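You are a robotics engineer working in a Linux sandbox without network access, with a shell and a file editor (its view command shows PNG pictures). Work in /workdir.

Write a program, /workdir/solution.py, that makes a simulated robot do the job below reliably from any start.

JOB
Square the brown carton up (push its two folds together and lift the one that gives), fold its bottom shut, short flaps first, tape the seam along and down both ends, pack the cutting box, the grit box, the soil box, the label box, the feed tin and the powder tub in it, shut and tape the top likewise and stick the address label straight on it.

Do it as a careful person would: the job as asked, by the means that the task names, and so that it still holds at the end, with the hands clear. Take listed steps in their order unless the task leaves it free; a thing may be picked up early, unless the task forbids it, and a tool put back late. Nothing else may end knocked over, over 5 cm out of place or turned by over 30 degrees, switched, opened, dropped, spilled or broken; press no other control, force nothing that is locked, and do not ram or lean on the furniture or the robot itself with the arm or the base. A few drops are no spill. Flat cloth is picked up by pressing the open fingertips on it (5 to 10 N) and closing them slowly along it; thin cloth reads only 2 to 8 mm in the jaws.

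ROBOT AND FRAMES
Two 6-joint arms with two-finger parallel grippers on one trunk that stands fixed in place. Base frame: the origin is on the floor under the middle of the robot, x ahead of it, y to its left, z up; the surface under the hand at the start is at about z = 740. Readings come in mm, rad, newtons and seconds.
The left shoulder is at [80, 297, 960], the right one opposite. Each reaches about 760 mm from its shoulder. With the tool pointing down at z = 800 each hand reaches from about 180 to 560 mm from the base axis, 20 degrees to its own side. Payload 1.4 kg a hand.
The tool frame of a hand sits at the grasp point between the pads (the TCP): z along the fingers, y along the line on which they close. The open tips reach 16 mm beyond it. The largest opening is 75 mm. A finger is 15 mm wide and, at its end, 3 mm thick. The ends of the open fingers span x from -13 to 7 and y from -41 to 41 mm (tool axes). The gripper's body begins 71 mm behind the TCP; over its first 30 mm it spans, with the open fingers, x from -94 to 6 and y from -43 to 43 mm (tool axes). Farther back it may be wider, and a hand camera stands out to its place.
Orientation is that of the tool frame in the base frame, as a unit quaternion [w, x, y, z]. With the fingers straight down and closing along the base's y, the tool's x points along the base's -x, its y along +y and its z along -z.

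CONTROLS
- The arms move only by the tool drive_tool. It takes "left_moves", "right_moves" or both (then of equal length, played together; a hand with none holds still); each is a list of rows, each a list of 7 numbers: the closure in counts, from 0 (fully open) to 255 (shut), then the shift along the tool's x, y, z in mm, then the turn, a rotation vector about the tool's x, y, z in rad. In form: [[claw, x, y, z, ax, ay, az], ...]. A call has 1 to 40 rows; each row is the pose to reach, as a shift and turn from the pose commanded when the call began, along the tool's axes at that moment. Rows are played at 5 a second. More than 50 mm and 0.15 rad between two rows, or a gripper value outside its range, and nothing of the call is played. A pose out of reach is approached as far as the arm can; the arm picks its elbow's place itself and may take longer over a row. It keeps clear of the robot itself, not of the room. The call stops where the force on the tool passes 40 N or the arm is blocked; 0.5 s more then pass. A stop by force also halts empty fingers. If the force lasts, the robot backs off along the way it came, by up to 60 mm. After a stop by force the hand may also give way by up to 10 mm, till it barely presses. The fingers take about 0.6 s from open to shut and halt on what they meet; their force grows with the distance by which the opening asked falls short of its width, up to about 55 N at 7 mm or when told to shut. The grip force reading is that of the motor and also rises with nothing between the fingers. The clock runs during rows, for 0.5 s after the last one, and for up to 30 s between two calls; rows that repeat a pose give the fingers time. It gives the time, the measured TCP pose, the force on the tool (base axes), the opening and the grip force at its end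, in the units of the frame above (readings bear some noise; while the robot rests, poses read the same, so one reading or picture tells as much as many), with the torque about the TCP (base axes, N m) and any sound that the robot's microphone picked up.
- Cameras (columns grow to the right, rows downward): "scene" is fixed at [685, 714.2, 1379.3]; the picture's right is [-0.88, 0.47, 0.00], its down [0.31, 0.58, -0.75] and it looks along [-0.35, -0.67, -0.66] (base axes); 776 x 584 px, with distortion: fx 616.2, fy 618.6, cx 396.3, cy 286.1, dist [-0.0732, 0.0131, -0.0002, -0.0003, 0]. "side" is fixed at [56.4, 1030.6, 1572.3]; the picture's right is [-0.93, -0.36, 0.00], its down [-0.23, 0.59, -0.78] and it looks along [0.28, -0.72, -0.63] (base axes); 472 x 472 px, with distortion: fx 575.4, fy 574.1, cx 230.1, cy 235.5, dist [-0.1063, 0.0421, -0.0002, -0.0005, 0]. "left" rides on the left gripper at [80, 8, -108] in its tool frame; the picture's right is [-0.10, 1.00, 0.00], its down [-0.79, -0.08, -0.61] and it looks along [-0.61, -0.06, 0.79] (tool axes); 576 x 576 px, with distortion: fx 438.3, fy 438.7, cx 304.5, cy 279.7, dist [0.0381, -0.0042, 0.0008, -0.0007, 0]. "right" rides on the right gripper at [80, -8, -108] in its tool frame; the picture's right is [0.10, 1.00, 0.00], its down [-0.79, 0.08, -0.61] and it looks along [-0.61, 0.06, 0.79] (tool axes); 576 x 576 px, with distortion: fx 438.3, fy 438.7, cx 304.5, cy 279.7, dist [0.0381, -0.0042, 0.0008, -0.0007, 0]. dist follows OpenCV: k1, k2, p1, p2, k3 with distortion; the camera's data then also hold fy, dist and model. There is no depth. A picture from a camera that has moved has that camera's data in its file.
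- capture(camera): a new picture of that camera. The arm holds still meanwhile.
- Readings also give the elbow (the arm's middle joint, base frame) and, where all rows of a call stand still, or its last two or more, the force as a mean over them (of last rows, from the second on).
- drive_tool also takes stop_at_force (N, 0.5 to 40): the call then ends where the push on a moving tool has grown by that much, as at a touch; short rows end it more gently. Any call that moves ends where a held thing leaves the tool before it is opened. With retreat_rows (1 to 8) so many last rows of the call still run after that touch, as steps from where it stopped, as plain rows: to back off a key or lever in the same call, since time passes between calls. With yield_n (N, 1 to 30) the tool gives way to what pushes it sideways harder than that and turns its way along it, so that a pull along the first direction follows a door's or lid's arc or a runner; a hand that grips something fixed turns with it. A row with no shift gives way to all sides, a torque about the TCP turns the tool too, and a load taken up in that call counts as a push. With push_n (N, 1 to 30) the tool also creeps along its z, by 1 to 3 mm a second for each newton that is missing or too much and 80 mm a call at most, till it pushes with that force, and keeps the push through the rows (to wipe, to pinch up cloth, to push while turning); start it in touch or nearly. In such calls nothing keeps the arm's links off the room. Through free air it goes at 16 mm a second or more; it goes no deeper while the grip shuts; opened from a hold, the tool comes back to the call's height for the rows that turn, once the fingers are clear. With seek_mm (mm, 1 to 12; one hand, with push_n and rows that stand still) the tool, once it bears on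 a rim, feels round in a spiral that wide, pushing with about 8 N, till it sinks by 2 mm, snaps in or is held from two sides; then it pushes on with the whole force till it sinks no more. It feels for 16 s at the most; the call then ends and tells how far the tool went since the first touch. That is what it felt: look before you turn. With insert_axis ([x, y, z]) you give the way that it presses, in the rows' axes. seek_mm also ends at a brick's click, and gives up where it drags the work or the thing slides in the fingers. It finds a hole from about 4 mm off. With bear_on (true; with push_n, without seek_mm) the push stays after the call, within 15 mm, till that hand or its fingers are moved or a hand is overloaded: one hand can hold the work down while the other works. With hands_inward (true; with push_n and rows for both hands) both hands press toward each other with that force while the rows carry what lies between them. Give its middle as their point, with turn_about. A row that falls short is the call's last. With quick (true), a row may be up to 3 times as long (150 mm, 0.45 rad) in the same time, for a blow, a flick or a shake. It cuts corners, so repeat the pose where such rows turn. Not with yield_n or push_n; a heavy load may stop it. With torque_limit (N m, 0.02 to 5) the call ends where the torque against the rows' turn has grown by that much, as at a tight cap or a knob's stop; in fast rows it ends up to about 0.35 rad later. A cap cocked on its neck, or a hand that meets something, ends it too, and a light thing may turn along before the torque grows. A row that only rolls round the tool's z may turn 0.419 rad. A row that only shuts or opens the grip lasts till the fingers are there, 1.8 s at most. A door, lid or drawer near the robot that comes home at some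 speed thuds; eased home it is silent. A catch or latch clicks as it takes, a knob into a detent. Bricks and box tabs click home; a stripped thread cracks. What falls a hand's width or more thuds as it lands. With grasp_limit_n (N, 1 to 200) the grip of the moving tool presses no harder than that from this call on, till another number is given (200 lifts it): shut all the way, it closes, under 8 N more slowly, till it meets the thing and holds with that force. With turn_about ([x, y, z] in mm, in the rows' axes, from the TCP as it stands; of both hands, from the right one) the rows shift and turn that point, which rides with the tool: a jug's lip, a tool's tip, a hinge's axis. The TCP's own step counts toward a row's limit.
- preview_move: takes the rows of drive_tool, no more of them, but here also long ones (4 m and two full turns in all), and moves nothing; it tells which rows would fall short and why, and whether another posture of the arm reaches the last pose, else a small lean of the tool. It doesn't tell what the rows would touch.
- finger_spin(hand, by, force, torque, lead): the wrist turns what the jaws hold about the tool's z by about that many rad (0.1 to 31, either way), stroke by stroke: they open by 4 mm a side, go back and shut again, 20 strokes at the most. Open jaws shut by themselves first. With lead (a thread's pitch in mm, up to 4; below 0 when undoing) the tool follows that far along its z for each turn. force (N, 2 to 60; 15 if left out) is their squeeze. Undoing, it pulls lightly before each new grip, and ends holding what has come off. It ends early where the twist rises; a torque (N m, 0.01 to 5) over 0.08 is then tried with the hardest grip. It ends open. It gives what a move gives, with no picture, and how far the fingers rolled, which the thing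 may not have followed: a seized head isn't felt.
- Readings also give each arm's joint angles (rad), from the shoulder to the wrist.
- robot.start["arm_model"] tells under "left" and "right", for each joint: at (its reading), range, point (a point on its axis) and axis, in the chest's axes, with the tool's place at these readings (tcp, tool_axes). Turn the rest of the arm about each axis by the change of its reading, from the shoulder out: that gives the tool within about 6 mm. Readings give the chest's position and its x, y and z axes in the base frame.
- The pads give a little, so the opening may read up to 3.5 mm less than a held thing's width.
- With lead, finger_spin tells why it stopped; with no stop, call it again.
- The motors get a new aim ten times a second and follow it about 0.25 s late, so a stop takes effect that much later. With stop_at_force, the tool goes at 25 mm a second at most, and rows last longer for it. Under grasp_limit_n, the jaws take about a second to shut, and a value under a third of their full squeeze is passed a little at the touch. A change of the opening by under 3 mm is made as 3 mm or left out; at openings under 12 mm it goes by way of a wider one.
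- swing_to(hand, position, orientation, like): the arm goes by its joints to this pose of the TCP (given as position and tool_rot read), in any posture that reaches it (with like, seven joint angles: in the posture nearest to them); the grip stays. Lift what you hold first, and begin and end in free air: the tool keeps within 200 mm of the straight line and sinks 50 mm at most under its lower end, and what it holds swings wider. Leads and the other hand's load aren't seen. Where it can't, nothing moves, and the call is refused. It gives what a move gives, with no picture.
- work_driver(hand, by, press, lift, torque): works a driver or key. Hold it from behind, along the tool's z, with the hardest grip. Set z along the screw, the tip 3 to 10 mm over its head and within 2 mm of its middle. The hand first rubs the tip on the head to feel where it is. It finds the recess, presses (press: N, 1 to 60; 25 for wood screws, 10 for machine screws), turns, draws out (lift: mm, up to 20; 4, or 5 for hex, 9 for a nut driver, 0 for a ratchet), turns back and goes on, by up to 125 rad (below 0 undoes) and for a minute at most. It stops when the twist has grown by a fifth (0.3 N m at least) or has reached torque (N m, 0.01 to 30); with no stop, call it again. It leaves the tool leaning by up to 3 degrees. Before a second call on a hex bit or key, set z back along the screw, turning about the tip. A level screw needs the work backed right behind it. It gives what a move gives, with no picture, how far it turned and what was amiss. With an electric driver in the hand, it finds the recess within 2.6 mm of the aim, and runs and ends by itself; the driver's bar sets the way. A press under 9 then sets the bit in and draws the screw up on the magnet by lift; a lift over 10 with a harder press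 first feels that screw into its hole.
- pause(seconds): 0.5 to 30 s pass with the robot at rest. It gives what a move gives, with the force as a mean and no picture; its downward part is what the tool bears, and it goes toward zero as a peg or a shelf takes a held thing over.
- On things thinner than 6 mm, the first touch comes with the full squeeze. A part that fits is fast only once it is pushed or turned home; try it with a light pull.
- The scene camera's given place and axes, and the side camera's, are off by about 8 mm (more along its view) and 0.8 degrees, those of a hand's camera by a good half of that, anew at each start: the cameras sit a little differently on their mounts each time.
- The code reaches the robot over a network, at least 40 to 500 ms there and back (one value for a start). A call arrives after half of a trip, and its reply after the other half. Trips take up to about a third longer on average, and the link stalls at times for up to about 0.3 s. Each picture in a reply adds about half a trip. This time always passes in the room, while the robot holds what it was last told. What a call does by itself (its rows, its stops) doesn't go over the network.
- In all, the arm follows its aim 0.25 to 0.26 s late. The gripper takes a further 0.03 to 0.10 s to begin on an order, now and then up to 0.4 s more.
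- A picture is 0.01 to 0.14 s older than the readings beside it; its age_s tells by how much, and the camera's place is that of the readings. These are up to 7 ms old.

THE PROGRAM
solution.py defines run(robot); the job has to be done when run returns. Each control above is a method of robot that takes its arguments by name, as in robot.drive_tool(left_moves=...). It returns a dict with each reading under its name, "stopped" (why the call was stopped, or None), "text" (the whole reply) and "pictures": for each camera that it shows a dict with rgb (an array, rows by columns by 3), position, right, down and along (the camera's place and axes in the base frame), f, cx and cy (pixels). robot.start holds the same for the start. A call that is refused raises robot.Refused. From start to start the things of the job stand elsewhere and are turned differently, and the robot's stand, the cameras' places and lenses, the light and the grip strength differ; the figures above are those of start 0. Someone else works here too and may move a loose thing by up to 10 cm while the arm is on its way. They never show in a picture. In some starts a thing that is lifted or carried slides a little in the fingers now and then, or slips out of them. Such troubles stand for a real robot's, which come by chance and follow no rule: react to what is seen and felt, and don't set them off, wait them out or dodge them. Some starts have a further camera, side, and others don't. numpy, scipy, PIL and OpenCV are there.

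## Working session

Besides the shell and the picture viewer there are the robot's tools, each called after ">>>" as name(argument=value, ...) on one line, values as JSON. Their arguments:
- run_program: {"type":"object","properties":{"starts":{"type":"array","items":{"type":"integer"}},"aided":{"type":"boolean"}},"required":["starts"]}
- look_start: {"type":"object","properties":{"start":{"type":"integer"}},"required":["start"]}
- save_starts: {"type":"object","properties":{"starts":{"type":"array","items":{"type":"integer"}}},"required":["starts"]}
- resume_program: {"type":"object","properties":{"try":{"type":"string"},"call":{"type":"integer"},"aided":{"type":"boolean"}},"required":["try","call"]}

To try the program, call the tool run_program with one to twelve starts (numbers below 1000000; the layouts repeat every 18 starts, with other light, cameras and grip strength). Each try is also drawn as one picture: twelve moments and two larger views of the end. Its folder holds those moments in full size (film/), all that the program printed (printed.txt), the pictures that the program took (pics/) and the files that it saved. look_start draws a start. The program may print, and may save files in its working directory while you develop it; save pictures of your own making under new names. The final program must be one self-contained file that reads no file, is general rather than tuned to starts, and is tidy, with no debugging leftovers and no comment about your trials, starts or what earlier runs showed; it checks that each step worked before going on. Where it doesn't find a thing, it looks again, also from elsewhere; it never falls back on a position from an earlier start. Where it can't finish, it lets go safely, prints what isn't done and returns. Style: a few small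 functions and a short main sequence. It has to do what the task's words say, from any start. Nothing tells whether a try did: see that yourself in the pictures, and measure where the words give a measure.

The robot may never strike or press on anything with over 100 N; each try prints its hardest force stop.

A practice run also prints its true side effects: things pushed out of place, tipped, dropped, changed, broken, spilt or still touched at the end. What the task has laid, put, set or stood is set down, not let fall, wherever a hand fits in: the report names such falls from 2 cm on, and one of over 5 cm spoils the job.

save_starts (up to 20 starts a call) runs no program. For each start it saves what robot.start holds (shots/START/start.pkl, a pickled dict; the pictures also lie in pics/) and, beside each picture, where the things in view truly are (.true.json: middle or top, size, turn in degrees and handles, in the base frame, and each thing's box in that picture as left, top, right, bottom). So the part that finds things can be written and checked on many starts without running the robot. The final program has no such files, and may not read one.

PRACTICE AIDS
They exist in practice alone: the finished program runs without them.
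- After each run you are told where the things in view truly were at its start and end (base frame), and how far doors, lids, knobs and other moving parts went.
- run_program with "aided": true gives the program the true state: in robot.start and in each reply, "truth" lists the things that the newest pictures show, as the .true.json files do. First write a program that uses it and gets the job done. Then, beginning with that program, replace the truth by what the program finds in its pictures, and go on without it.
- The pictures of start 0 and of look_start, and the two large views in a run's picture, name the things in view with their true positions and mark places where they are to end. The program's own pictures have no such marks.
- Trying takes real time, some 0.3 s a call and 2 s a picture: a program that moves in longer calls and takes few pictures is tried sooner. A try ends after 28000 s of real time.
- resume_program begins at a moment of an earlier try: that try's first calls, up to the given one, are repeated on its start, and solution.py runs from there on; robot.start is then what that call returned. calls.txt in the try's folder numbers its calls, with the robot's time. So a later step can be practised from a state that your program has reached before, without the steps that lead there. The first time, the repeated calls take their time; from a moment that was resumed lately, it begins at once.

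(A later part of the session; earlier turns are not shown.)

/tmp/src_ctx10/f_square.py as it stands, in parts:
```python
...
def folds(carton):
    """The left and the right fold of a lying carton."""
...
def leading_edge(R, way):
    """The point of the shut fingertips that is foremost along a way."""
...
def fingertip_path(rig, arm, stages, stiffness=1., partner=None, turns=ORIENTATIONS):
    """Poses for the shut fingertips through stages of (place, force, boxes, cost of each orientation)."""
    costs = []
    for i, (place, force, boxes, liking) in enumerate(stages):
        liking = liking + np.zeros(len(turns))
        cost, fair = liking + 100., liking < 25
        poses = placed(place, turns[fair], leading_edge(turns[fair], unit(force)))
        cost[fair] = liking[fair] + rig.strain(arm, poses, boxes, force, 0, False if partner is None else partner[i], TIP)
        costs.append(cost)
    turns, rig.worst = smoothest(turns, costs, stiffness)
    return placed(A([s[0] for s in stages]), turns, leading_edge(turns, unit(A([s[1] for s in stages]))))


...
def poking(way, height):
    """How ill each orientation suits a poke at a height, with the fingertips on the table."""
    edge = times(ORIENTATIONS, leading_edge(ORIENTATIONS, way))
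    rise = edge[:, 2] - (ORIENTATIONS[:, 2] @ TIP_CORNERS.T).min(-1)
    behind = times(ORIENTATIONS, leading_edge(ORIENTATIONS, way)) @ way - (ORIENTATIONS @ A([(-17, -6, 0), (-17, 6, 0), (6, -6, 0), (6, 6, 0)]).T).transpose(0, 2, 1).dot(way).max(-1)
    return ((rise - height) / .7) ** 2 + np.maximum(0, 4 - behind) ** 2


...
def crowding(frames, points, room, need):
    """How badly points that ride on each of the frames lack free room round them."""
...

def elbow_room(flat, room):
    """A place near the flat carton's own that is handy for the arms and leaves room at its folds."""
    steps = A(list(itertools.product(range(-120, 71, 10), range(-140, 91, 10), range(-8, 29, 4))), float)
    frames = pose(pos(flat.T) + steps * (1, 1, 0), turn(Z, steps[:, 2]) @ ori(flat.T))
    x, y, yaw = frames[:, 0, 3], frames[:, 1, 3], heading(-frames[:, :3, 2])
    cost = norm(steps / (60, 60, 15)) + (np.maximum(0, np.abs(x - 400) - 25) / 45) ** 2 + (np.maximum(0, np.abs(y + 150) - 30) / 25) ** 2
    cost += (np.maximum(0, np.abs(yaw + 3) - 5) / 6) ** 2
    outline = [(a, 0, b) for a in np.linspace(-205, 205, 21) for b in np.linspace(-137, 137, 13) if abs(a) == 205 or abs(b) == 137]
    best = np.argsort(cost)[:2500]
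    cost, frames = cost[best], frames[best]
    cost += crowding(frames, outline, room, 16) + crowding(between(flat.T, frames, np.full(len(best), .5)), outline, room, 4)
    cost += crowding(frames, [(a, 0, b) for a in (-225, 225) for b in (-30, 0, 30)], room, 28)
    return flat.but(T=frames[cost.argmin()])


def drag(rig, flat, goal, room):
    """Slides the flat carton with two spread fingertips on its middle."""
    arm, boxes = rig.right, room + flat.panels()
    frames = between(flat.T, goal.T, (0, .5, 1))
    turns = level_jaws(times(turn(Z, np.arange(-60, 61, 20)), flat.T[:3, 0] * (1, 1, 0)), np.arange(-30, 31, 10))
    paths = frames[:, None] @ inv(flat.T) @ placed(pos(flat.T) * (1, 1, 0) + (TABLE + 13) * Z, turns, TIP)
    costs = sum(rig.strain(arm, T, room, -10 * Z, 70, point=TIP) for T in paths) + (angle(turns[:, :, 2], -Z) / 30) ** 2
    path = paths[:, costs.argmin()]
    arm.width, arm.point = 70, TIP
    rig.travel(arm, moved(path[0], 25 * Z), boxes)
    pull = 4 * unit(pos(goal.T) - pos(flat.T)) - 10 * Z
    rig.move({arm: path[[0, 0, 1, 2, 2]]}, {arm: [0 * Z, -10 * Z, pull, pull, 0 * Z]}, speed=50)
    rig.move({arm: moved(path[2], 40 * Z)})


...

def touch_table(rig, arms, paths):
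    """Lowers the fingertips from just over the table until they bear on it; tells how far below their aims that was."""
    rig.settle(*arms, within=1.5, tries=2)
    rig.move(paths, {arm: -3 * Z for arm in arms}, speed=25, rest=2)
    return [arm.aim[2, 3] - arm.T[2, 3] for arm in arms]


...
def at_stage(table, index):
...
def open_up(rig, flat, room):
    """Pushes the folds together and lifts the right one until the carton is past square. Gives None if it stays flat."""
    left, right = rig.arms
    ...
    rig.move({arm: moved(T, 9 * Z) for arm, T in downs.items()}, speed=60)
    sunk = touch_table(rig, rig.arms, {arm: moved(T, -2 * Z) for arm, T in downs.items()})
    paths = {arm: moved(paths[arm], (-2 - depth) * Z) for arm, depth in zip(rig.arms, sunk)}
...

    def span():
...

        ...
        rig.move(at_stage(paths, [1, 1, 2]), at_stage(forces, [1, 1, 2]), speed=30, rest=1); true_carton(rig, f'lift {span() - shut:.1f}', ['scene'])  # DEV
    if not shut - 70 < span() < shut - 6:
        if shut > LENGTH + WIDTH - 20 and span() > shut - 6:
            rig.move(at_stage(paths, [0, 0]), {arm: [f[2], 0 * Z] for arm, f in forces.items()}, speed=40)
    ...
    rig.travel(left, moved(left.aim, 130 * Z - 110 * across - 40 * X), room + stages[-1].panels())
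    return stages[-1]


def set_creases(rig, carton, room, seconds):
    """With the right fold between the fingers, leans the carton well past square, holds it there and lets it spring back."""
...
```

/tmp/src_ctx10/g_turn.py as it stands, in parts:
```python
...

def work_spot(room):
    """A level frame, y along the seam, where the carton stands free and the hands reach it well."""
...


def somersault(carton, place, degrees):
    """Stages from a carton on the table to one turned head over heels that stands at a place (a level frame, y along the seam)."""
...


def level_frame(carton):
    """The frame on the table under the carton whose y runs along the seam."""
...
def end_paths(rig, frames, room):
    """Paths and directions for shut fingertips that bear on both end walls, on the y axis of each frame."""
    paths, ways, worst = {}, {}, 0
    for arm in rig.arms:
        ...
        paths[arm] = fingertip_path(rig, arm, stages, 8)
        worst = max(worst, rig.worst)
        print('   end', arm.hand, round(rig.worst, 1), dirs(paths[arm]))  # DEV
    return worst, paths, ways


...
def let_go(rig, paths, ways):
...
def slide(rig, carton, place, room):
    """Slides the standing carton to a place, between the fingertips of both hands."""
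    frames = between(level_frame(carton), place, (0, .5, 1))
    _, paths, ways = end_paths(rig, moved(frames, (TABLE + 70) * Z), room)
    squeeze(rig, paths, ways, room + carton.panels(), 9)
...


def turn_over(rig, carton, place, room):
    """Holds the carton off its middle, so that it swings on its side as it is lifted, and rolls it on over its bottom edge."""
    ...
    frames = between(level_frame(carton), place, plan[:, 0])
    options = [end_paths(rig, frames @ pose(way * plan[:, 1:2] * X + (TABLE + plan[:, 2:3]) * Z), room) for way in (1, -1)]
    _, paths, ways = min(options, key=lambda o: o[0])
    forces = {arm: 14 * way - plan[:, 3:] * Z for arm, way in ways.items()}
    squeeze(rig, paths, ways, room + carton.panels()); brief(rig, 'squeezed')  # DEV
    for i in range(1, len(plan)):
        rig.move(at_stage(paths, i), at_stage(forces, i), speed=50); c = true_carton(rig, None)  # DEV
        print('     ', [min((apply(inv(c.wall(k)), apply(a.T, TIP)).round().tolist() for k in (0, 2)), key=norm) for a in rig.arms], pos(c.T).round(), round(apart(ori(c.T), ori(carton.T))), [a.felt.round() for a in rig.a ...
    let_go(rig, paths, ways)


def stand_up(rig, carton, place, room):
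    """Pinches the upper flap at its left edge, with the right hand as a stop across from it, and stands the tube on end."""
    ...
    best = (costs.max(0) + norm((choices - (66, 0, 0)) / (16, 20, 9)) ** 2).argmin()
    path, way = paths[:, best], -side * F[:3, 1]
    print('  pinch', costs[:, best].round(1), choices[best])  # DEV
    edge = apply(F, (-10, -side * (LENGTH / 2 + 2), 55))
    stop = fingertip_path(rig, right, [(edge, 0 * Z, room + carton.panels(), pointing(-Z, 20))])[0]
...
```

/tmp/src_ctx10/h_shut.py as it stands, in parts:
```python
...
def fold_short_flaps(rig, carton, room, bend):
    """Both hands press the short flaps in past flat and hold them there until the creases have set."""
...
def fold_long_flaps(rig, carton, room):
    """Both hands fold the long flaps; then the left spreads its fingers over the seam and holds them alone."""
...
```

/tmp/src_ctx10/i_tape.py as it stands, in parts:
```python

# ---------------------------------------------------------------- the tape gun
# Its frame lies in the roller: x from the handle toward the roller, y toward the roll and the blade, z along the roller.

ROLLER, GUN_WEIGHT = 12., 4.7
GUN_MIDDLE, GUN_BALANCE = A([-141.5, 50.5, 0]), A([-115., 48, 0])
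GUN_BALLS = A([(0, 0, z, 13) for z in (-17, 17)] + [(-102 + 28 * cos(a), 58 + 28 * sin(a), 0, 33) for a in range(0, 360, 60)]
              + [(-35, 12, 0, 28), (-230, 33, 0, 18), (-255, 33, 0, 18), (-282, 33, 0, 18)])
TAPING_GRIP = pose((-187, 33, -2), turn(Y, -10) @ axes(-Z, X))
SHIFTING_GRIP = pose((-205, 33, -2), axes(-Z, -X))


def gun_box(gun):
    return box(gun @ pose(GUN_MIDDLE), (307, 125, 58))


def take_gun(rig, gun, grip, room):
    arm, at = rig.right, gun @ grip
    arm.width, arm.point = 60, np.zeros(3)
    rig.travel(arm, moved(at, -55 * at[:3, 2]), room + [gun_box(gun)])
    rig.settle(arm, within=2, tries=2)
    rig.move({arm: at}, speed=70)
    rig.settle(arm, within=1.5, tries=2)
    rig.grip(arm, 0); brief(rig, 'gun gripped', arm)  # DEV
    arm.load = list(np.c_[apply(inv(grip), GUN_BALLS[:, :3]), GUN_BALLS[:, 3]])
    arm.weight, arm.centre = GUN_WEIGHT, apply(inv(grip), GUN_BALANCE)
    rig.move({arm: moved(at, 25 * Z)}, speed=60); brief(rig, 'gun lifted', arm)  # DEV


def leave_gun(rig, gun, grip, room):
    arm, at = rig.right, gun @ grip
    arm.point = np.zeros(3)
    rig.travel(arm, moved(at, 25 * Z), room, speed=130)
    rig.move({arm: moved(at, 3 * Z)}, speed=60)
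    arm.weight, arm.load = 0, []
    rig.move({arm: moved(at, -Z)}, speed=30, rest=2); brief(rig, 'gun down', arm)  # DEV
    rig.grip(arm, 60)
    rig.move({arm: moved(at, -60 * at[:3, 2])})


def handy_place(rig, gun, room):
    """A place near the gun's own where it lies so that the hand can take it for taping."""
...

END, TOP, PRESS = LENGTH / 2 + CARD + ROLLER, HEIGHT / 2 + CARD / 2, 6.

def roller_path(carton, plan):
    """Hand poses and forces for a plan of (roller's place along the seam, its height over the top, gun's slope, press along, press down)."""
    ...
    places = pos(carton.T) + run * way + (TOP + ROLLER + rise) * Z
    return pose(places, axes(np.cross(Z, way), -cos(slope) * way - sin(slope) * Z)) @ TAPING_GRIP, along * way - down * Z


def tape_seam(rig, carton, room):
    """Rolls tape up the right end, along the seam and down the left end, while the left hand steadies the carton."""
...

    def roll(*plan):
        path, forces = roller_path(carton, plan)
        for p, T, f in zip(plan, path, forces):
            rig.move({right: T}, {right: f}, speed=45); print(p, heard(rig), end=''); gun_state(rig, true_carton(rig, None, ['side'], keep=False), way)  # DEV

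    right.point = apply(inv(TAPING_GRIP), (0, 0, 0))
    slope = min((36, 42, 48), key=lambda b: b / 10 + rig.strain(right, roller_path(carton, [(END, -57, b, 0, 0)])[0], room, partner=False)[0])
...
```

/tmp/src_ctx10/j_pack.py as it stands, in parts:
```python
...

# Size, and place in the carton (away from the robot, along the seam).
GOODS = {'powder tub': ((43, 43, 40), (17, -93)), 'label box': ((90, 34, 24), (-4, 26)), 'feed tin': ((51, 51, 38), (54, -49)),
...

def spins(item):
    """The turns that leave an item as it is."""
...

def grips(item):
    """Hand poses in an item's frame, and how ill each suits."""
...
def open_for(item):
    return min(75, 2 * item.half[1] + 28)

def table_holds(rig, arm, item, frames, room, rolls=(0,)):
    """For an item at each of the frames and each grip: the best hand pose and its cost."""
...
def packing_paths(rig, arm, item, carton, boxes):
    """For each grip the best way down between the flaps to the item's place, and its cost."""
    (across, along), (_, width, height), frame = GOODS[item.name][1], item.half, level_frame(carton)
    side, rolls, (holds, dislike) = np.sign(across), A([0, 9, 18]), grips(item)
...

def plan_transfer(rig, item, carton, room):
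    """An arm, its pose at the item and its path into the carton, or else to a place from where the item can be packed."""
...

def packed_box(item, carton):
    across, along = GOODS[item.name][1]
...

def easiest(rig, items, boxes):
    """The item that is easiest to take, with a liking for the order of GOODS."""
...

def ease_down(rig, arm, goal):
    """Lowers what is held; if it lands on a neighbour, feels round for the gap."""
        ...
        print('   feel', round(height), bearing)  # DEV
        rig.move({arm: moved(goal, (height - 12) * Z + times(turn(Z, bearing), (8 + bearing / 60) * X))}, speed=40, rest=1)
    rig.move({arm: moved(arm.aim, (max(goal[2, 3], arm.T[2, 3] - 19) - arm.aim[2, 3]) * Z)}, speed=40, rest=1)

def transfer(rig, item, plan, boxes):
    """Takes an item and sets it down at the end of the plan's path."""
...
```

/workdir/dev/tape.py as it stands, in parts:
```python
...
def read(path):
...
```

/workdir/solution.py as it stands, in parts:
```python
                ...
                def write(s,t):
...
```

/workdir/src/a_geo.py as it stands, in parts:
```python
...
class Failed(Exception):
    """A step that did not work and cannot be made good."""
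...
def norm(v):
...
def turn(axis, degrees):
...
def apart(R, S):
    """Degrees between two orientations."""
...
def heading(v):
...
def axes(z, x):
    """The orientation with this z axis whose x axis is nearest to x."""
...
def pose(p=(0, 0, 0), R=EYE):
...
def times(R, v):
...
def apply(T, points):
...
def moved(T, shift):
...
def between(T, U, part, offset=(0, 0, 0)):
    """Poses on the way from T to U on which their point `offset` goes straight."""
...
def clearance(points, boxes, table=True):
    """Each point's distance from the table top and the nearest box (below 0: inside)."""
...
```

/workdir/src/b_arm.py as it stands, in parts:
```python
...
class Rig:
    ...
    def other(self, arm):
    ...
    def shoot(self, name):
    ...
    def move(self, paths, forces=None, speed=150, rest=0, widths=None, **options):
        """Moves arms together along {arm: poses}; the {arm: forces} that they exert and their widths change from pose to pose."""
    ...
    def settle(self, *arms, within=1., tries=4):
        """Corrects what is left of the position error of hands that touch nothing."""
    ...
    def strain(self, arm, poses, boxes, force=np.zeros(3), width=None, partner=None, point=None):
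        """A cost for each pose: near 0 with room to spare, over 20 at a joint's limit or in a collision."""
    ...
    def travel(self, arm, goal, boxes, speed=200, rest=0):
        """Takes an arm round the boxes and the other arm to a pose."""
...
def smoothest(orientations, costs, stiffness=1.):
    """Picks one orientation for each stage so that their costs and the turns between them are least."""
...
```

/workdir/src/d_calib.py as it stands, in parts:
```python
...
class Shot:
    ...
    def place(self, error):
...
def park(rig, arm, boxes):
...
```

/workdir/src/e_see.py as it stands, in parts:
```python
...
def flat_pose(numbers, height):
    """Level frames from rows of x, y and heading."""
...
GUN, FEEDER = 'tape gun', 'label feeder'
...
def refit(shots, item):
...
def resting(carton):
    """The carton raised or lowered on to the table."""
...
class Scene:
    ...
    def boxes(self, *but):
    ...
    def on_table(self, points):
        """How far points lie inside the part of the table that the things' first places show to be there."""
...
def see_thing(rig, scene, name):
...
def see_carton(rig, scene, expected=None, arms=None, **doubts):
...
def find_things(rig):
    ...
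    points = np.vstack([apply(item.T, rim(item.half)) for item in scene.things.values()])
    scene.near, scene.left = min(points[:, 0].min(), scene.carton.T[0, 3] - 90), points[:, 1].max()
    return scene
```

```bash
cd /workdir; python - <<'EOF'
import re
def sub(path, old, new, count=1):
    s=open(path).read()
    assert old in s, (path, old)
    open(path,'w').write(s.replace(old,new) if count==0 else s.replace(old,new,count))
sub('src/e_see.py','scene.carton.T[0, 3] - 90','scene.carton.T[0, 3] - 120')
# strip old trailing DEV statements
for f in ('f_square','g_turn','h_shut','i_tape','j_pack','k_label'):
    out=[]
    for l in open(f'src/{f}.py').read().split('\n'):
        if l.endswith('# DEV'):
            m=re.search(r'(^\s*|; )(brief|true_carton|snap|seen|watch|print|save|c = true_carton)\(',l)
            l=l[:m.start()]
            if not l.strip(): continue
        out.append(l)
    open(f'src/{f}.py','w').write('\n'.join(out).rstrip('\n')+'\n')

f='src/f_square.py'
sub(f,"    turns, rig.worst = smoothest(turns, costs, stiffness)\n","    turns, worst = smoothest(turns, costs, stiffness)\n    note('cost', 'tip', worst)  # DEV\n")
sub(f,"""    behind = times(ORIENTATIONS, leading_edge(ORIENTATIONS, way)) @ way - (ORIENTATIONS @ A([(-17, -6, 0), (-17, 6, 0), (6, -6, 0), (6, 6, 0)]).T).transpose(0, 2, 1).dot(way).max(-1)
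""","""    behind = edge @ way - (way @ ORIENTATIONS @ A([(x, y, 0) for x in (-17, 6) for y in (-6, 6)]).T).max(-1)
""")
s=open(f).read(); a=s.index('def elbow_room'); b=s.index('def drag')
s=s[:a]+'''def elbow_room(scene, room):
    """A place near the flat carton's own that is handy for the arms and leaves room at its folds."""
    flat, steps = scene.carton, A(list(itertools.product(range(-130, 91, 10), range(-180, 91, 10), range(-12, 33, 4))), float)
    frames = pose(pos(flat.T) + steps * (1, 1, 0), turn(Z, steps[:, 2]) @ ori(flat.T))
    x, y, yaw = frames[:, 0, 3], frames[:, 1, 3], heading(-frames[:, :3, 2])
    cost = norm(steps / (60, 60, 15)) + (np.maximum(0, np.abs(x - 395) - 25) / 35) ** 2 + (np.maximum(0, np.abs(y + 155) - 20) / 18) ** 2
    cost += (np.maximum(0, np.abs(yaw + 3) - 5) / 6) ** 2 + (np.maximum(0, 85 - scene.on_table(pos(frames))) / 8) ** 2
    edge = rim(A([205, 137]))[:, [0, 2, 1]]
    best = np.argsort(cost)[:1500]
    cost, frames = cost[best], frames[best]
    cost += crowding(frames, edge, room, 16) + crowding(between(flat.T, frames, np.full(len(best), .5)), edge, room, 4)
    cost += crowding(frames, [(a, 0, b) for a in (-225, 225) for b in (-30, 0, 30)], room, 28)
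    return flat.but(T=frames[cost.argmin()])


'''+s[b:]
s=s.replace('''def touch_table(rig, arms, paths):''','''def touch_table(rig, paths):''').replace('''    rig.settle(*arms, within=1.5, tries=2)
    rig.move(paths, {arm: -3 * Z for arm in arms}, speed=25, rest=2)
    return [arm.aim[2, 3] - arm.T[2, 3] for arm in arms]''','''    rig.settle(*paths, within=1.5, tries=2)
    rig.move(paths, dict.fromkeys(paths, -3 * Z), speed=25, rest=2)
    return [arm.aim[2, 3] - arm.T[2, 3] for arm in paths]''').replace('touch_table(rig, rig.arms, {','touch_table(rig, {')
s=s.replace('''    if not shut - 70 < span() < shut - 6:
''','''    note('span', shut, span() - shut, sunk)  # DEV
    if not shut - 70 < span() < shut - 6:
''')
s+='''

def lay_ready(rig, scene):
    """Drags the flat carton to where the hands can get at its folds."""
    for _ in range(3):
        goal = elbow_room(scene, scene.room())
        if norm(pos(goal.T) - pos(scene.carton.T)) < 25 and apart(ori(goal.T), ori(scene.carton.T)) < 6:
            return
        drag(rig, scene.carton, goal, scene.room())
        see_carton(rig, scene, goal)


def square_up(rig, scene):
    see_carton(rig, scene)
    for _ in range(5):
        lay_ready(rig, scene)
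        opened = open_up(rig, scene.carton, scene.room())
        if opened:
            break
        see_carton(rig, scene)
    else:
        raise Failed('the carton does not open')
    scene.carton, seconds = opened, 2.5
    for _ in range(5):
        square = set_creases(rig, scene.carton, scene.room(), seconds)
        corner = see_carton(rig, scene, square.but(corner=80.), shift=60, corner=25).corner
        if corner > 86.5:
            return
        seconds = np.clip((90 - corner) / 3, .5, 8)
    raise Failed('the carton does not stay square')
'''
open(f,'w').write(s)

f='src/g_turn.py'
s=open(f).read(); a=s.index('def work_spot'); b=s.index('def somersault')
s=s[:a]+'''def work_spot(scene, room):
    """A level frame, y along the seam, where the carton stands free and the hands reach it well."""
    spots = A(list(itertools.product(range(372, 443, 10), range(-100, 1, 10), range(130, 147, 4))), float)
    frames = pose(spots * (1, 1, 0), turn(Z, spots[:, 2] - 90))
    cost = norm((spots - (412, -60, 138)) / (15, 25, 5)) ** 2 + crowding(frames, rim(A([90, 125])), room, 35) / 3
    cost += crowding(frames, [(a, b, 0) for a in (-25, 25) for b in (-160, 150)], room, 22) / 3
    return frames[(cost + (np.maximum(0, 105 - scene.on_table(pos(frames))) / 8) ** 2).argmin()]


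'''+s[b:]
s=s.replace("paths, ways, worst = {}, {}, 0","paths, ways = {}, {}").replace("        worst = max(worst, rig.worst)\n","").replace("return worst, paths, ways","return paths, ways")
s=s.replace("_, paths, ways = end_paths(rig, moved(frames, (TABLE + 70) * Z), room)","paths, ways = end_paths(rig, moved(frames, min(carton.T[2, 3] + 15, TABLE + 115) * Z), room)")
s=s.replace("""    options = [end_paths(rig, frames @ pose(way * plan[:, 1:2] * X + (TABLE + plan[:, 2:3]) * Z), room) for way in (1, -1)]
    _, paths, ways = min(options, key=lambda o: o[0])
""","""    paths, ways = end_paths(rig, frames @ pose(plan[:, 1:2] * X + (TABLE + plan[:, 2:3]) * Z), room)
""")
s=s.replace("""        rig.move(at_stage(paths, i), at_stage(forces, i), speed=50)
    let_go(rig, paths, ways)
""","""        rig.move(at_stage(paths, i), at_stage(forces, i), speed=50)
    let_go(rig, paths, ways)
    return resting(carton.but(T=place @ pose(R=turn(Y, 180.)) @ inv(frames[0]) @ carton.T))
""")
s=s.replace("""    path, way = paths[:, best], -side * F[:3, 1]
""","""    path, way = paths[:, best], -side * F[:3, 1]
    note('cost', 'pinch', costs[:, best].max())  # DEV
""")
s=s.replace("    return stages[-1]\n","    return resting(stages[-1])\n")
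s+='''

def bring(rig, scene, place, within):
    """Slides the standing carton until it is near enough to a place."""
    for _ in range(3):
        now = level_frame(scene.carton)
        if norm(pos(now) - pos(place)) < within and apart(ori(now), ori(place)) < within / 3:
            return
        see_carton(rig, scene, slide(rig, scene.carton, place, scene.room()), shift=60)


def upper_only(carton, doubt):
    """A doubt for each flap of the upper end and none for the lower ones."""
    return doubt * ((np.arange(8) < 4) == (carton.T[2, 2] > 0))


def stand_on_end(rig, scene):
    standing = stand_up(rig, scene.carton, scene.spot, scene.room())
    see_carton(rig, scene, standing, corner=8, flaps=upper_only(standing, 15))


def turn_upright(rig, scene):
    upright = turn_over(rig, scene.carton, scene.spot, scene.room())
    see_carton(rig, scene, upright, flaps=upper_only(upright, 25))
'''
open(f,'w').write(s)

f='src/i_tape.py'
s=open(f).read(); b=s.index('END, TOP, PRESS')
s='''

# ---------------------------------------------------------------- the tape gun
# Its frame lies in its middle: x from the handle toward the roller, y toward the roll and the blade, z along the roller.

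ROLLER, ROLLER_AT, HANDLE = 12., A([141.5, -50.5, 0]), 30.
GUN_WEIGHT, GUN_BALANCE = 4.7, A([26.5, -2.5, 0])
GUN_BALLS = A([(141.5, -50.5, z, 13) for z in (-17, 17)] + [(39.5 + 28 * cos(a), 7.5 + 28 * sin(a), 0, 33) for a in range(0, 360, 60)]
              + [(106.5, -38.5, 0, 28)] + [(x, -17.5, 0, 18) for x in (-88, -114, -140)])
TAPING_GRIP = pose((-45.5, -17.5, -2), turn(Y, -10) @ axes(-Z, X))
SHIFTING_GRIP = pose((-63.5, -17.5, -2), axes(-Z, -X))


def take_gun(rig, scene, grip):
    arm = rig.right
    for _ in range(4):
        if grasp(rig, scene, arm, GUN, grip, HANDLE, 200):
            arm.load = list(np.c_[apply(inv(grip), GUN_BALLS[:, :3]), GUN_BALLS[:, 3]])
            arm.weight, arm.centre = GUN_WEIGHT, apply(inv(grip), GUN_BALANCE)
            return rig.move({arm: moved(arm.aim, 25 * Z)}, speed=60)
    raise Failed('the tape gun cannot be taken')


def leave_gun(rig, scene, place, grip):
    arm, at = rig.right, place @ grip
    arm.point = np.zeros(3)
    rig.travel(arm, moved(at, 25 * Z), scene.boxes(GUN), speed=130)
    rig.move({arm: moved(at, 3 * Z)}, speed=60)
    arm.weight, arm.load = 0, []
    rig.move({arm: moved(at, -Z)}, speed=30, rest=2)
    rig.grip(arm, 60)
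    rig.move({arm: moved(at, -60 * at[:3, 2])})
    scene.things[GUN].T = place


def handy_place(rig, scene, zone):
    """A place outside the zone where the gun lies so that the hand can take it for taping."""
    gun, room = scene.things[GUN], scene.room(GUN)
    places = flat_pose(A(list(itertools.product(range(300, 561, 20), range(-580, -379, 20), range(10, 81, 5))), float), gun.T[2, 3])
    free = (clearance(apply(places[:, None], GUN_BALLS[:, :3]), room + zone, table=False) - GUN_BALLS[:, 3]).min(1)
    cost = (np.maximum(0, 20 - free) / 6) ** 2 + norm(pos(places) - pos(gun.T)) / 60 + apart(ori(places), ori(gun.T)) / 50
    cost += (np.maximum(0, 30 - scene.on_table(apply(places, pos(SHIFTING_GRIP)))) / 8) ** 2
    for grip in (TAPING_GRIP, SHIFTING_GRIP):
        cost += rig.strain(rig.right, places @ grip, room, width=60, partner=False, point=np.zeros(3))
    note('cost', 'handy', cost.min())  # DEV
    return places[cost.argmin()]


def shift_gun(rig, scene, place):
    for _ in range(3):
        take_gun(rig, scene, SHIFTING_GRIP)
        leave_gun(rig, scene, place, SHIFTING_GRIP)
        now = see_thing(rig, scene, GUN).T
        if norm(pos(now) - pos(place)) < 20 and apart(ori(now), ori(place)) < 10:
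            return
    raise Failed('the tape gun does not come to its place')


'''+s[b:]
s=s.replace("-cos(slope) * way - sin(slope) * Z)) @ TAPING_GRIP,","-cos(slope) * way - sin(slope) * Z)) @ pose(-ROLLER_AT) @ TAPING_GRIP,")
s=s.replace("apply(inv(TAPING_GRIP), (0, 0, 0))","apply(inv(TAPING_GRIP), ROLLER_AT)")
s=s.replace("""        path, forces = roller_path(carton, plan)
        for p, T, f in zip(plan, path, forces):
            rig.move({right: T}, {right: f}, speed=45)
""","""        for T, force in zip(*roller_path(carton, plan)):
            rig.move({right: T}, {right: force}, speed=45)
""")
s+='''

def shut_end(rig, scene, bend):
    """Folds the upper end, short flaps first, and tapes it."""
    bring(rig, scene, scene.spot, 22)
    carton = fold_short_flaps(rig, scene.carton, scene.room(), bend)
    carton = see_carton(rig, scene, carton, shift=60, corner=4, flaps=upper_only(carton, 20))
    carton = fold_long_flaps(rig, carton, scene.room())
    carton = see_carton(rig, scene, carton, [rig.right], shift=40)
    take_gun(rig, scene, TAPING_GRIP)
    tape_seam(rig, carton, scene.room(GUN))
    park(rig, rig.left, scene.boxes(GUN))
    leave_gun(rig, scene, scene.things[GUN].T, TAPING_GRIP)
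    see_carton(rig, scene, shift=60, flaps=upper_only(carton, 10))


def shut_bottom(rig, scene):
    shut_end(rig, scene, 150)


def shut_top(rig, scene):
    shut_end(rig, scene, 122)
'''
open(f,'w').write(s)

f='src/j_pack.py'
s=open(f).read()
a=s.index('# Size, and place'); b=s.index('def spins')
s=s[:a]+'''# The places in the carton: away from the robot, and along the seam.
GOODS = {'powder tub': (17, -93), 'label box': (-4, 26), 'feed tin': (54, -49),
         'soil box': (-52, -69), 'cutting box': (-57, 34), 'grit box': (53, 25)}


'''+s[b:]
s=s.replace("GOODS[item.name][1]","GOODS[item.name]")
a=s.index('def plan_transfer'); b=s.index('def packed_box')
s=s[:a]+'''def spare_places(scene, item, keep_off, near, count):
    """Free places for an item on the table, those nearest to a point first, and how cramped they are."""
    spots = A(list(itertools.product(range(200, 661, 30), range(-100, 501, 30), (0,) if len(spins(item)) > 2 else (0, 45, 90, 135))), float)
    frames = flat_pose(spots, item.T[2, 3])
    points = apply(frames[:, None], rim(item.half))
    cramped = (np.maximum(0, 28 - clearance(points, scene.boxes(item.name), table=False).min(1)) / 8) ** 2
    cramped += (np.maximum(0, -clearance(points, keep_off, table=False).min(1)) / 6) ** 2 + (np.maximum(0, -scene.on_table(points).min(1)) / 4) ** 2
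    cramped += norm(pos(frames) - near) / 200
    best = np.argsort(cramped)[:count // len(spins(item))]
    return frames[best], cramped[best]


def table_takes(rig, item, boxes):
    return {arm: table_holds(rig, arm, item, item.T[None], boxes, (0, -9, 9, -17, 17)) for arm in rig.arms}


def plan_shift(rig, scene, item, takes, keep_off, near, inward=None):
    """An arm, its grip and its path to a spare place, from where the item is easy to take again or to pack."""
    frames, cramped = spare_places(scene, item, keep_off, near, 200)
    puts, options = {arm: table_holds(rig, arm, item, frames, scene.boxes(item.name)) for arm in rig.arms}, []
    onward = np.min([(puts[arm][1] + (inward[arm] if inward else grips(item)[1])).min(1) for arm in rig.arms], axis=0)
    for arm, (poses, costs) in takes.items():
        total = costs + puts[arm][1] + (onward + cramped)[:, None] + grips(item)[1]
        i, k = np.unravel_index(total.argmin(), total.shape)
        path = moved(puts[arm][0][i, k], A([[55], [1]]) * Z)
        options.append(Record(cost=total[i, k] + 4, arm=arm, grip=inv(item.T) @ poses[0, k], path=path, place=frames[i]))
    return min(options, key=lambda o: o.cost)


def plan_packing(rig, scene, item):
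    """An arm, its grip and its path into the carton, or else to a place from where the item can be packed."""
    takes, options, inward = table_takes(rig, item, scene.boxes(item.name)), [], {}
    for arm, (poses, costs) in takes.items():
        paths, inward[arm] = packing_paths(rig, arm, item, scene.carton, scene.room(item.name) + scene.packed)
        k = (costs[0] + inward[arm]).argmin()
        options.append(Record(cost=costs[0, k] + inward[arm][k], arm=arm, grip=inv(item.T) @ poses[0, k], path=paths[k], place=None))
    if min(o.cost for o in options) > 13:
        options.append(plan_shift(rig, scene, item, takes, [], pos(scene.carton.T), inward))
    return min(options, key=lambda o: o.cost)


'''+s[b:]
a=s.index('def easiest'); b=s.index('def ease_down')
s=s[:a]+'''def easiest(rig, scene, names):
    """The item that is easiest to take, with a liking for the order of the names."""
    def cost(item):
        return min((table_holds(rig, arm, item, item.T[None], scene.boxes(item.name), (0, -17, 17))[1][0] + grips(item)[1]).min()
                   for arm in rig.arms) + 2 * names.index(item.name)
    return min((scene.things[name] for name in names), key=cost)


def grasp(rig, scene, arm, name, grip, width, force):
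    """Takes a thing with the hand at a pose in its frame, if it is still in its place; otherwise finds it anew."""
    item = scene.things[name]
    arm.width, arm.point = min(75, width + 30), np.zeros(3)
    rig.travel(arm, moved(item.T @ grip, 55 * Z), scene.boxes(), rest=1)
    seen = refit([rig.shoot(arm.hand)], item)
    if seen and norm(pos(seen.T) - pos(item.T)) < 12 and apart(ori(seen.T), ori(item.T)) < 10:
        item.T = between(item.T, seen.T, .7)
        rig.move({arm: moved(item.T @ grip, 28 * Z)}, speed=80)
        rig.settle(arm, within=1.5, tries=2)
        rig.move({arm: item.T @ grip}, speed=50)
        rig.settle(arm, within=2, tries=1)
        rig.grip(arm, 0, grasp_limit_n=force)
        note('grip', name, arm.opening, width)  # DEV
        arm.least = width - 9
        if abs(arm.opening - width) < 7:
            return True
        rig.grip(arm, min(75, width + 30), grasp_limit_n=200)
        rig.move({arm: moved(arm.aim, 55 * Z)})
    see_thing(rig, scene, name)
    return False


'''+s[b:]
a=s.index('def transfer')
s=s[:a]+'''def transfer(rig, scene, item, plan):
    """Takes an item and sets it down at the end of the plan's path."""
    arm, (length, width, height) = plan.arm, item.half
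    note('cost', item.name[:4] + arm.hand[0] + ('' if plan.place is None else '>'), plan.cost)  # DEV
    if not grasp(rig, scene, arm, item.name, plan.grip, 2 * width, 9):
        return
    arm.load = [(*apply(inv(plan.grip), x * (length - width) * X), np.hypot(width, height)) for x in (-1, 0, 1)]
    rig.move({arm: moved(arm.aim, 55 * Z)}, speed=100)
    rig.travel(arm, plan.path[0], scene.boxes(item.name), speed=170)
    if plan.place is None:
        rig.move({arm: plan.path[:-2]}, speed=90)
    rig.move({arm: plan.path[-2]}, speed=60)
    rig.settle(arm, within=2, tries=2)
    ease_down(rig, arm, plan.path[-1])
    arm.load = []
    rig.grip(arm, 2 * width + 8, grasp_limit_n=200)
    rig.move({arm: plan.path[-2::-1]}, speed=90)
    if plan.place is None:
        scene.packed.append(packed_box(scene.things.pop(item.name), scene.carton))
    else:
        item.T = plan.place


def pack(rig, scene):
    bring(rig, scene, scene.spot, 22)
    for _ in range(24):
        names = [name for name in GOODS if name in scene.things]
        if not names:
            return
        item = easiest(rig, scene, names)
        plan = plan_packing(rig, scene, item)
        park(rig, rig.other(plan.arm), scene.boxes())
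        transfer(rig, scene, item, plan)
        see_carton(rig, scene, shift=40, flaps=upper_only(scene.carton, 10))
    raise Failed('not all goods are packed')


def working_zone(scene, goal):
    """Boxes round where the carton and the hands will pass."""
    flat = [box(T, (450, 200, 300)) for T in between(scene.carton.T, goal.T, (.5, 1))] + [box(goal.T, (510, 200, 120))]
    return flat + [box(scene.spot @ pose((x, y, TABLE)), (across, along, 200)) for x, y, across, along in ((-35, 0, 330, 290), (0, -5, 94, 354))]


def make_room(rig, scene):
    """Lays the gun ready and moves goods out of the carton's way."""
    fixed = scene.room(GUN, *GOODS)
    scene.spot, scene.home = work_spot(scene, fixed), scene.things[GUN].T
    zone = working_zone(scene, elbow_room(scene, fixed))
    shift_gun(rig, scene, handy_place(rig, scene, zone))
    park(rig, rig.right, scene.boxes())
    for _ in range(10):
        names = [name for name in GOODS if clearance(apply(scene.things[name].T, rim(scene.things[name].half)), zone, table=False).min() < -10]
        if not names:
            return
        item = easiest(rig, scene, names)
        transfer(rig, scene, item, plan_shift(rig, scene, item, table_takes(rig, item, scene.boxes(item.name)), zone, pos(item.T)))
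'''
s=s.replace("return min(75, 2 * item.half[1] + 28)","return min(75, 2 * item.half[1] + 30)")
s=s.replace("""        rig.move({arm: moved(goal, (height - 12) * Z""","""        note('feel', round(height))  # DEV
        rig.move({arm: moved(goal, (height - 12) * Z""")
open(f,'w').write(s)
EOF
cat src/k_label.py; grep -h "gun gripped" -r /workdir/runs/*/printed.txt /workdir/dev/o* | head -3; python - <<'EOF'
import sys; sys.path.insert(0,'/workdir/dev')
import pickle,glob,tape,os
for f in sorted(glob.glob('/workdir/dev/tapes/*.pkl'),key=os.path.getsize)[-3:]:
    print(f,[round(r['right_width']) for n,k,r in tape.read(f) if isinstance(r,dict) and r.get('right_grasp_force',0)>30][::8])
EOF
```

```text
# ---------------------------------------------------------------- the address label
# Its frame lies in its middle: x from the end that juts out of the feeder along its length, z up.

LABEL, BITE = A([114., 76, 0]), 13.


def label_grip(side, pitch, slant=0):
    """The hand's pose in the label's frame, with one finger over and one under its free end."""
    return placed((BITE - LABEL[0] / 2) * X, turn(Z, slant) @ turn(Y, pitch) @ axes(X, side * Y), TIP)


def laying_path(place):
    """The hand's poses that let the label's drooping end touch first and then lower the rest."""
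    plan = ((10, 60, 14), (9, 38, 14), (2, 22, 22), (0, 9, 30))
    return A([place @ pose((run, 0, rise)) @ label_grip(1, pitch) for run, rise, pitch in plan])


def dab(rig, arm, R, points, stay=False):
    """Presses the fingertips on each of the points."""
    path = placed(np.repeat(points, 3, 0) + np.tile([8, 0, 8], len(points))[:, None] * Z, R, TIP)
    forces = np.tile([0, -7, 0], len(points))[:, None] * Z
    rig.move({arm: path[:len(path) - stay]}, {arm: forces[:len(path) - stay]}, speed=60)


def stick_label(rig, place, carton, room):
    left, right = rig.arms
    path, boxes = laying_path(place), room + carton.panels()
    rig.travel(right, path[0], boxes, speed=120)
    rig.settle(right)
    for T in path[1:]:
        rig.move({right: T}, speed=30); rig.settle(right, tries=2)
    spots = apply(place, np.arange(47, -48, -15.6)[:, None] * X)
    turns = level_jaws(place[:3, 1], np.arange(-40, 41, 10))
    left.width, left.point = 38, TIP
    costs = sum(rig.strain(left, placed(p, turns, TIP), boxes, -7 * Z) for p in spots[[0, 3]]) + (angle(turns[:, :, 2], -Z) / 20) ** 2
    R = turns[costs.argmin()]
    rig.travel(left, placed(spots[0] + 25 * Z, R, TIP), boxes)
    dab(rig, left, R, spots[:4], stay=True)
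    up = moved(path[-1], 3 * Z)
    rig.move({right: up}, widths={right: 8}, rest=3)
    for d in (10, 25, 60):
        rig.move({right: moved(up, -d * place[:3, 0] + max(0, d - 25) * Z)}, speed=30)
    park(rig, right, boxes)
    dab(rig, left, R, spots[3:])
    rig.move({left: moved(left.aim, 50 * Z)})
/workdir/dev/tapes/084656_4418.pkl []
/workdir/dev/tapes/093342_0.pkl [0, 0, 0, 22, 0, 22, 22, 22, 22]
/workdir/dev/tapes/092445_0.pkl [0, 0, 0, 0, 0, 22, 22, 22, 22, 22]
```

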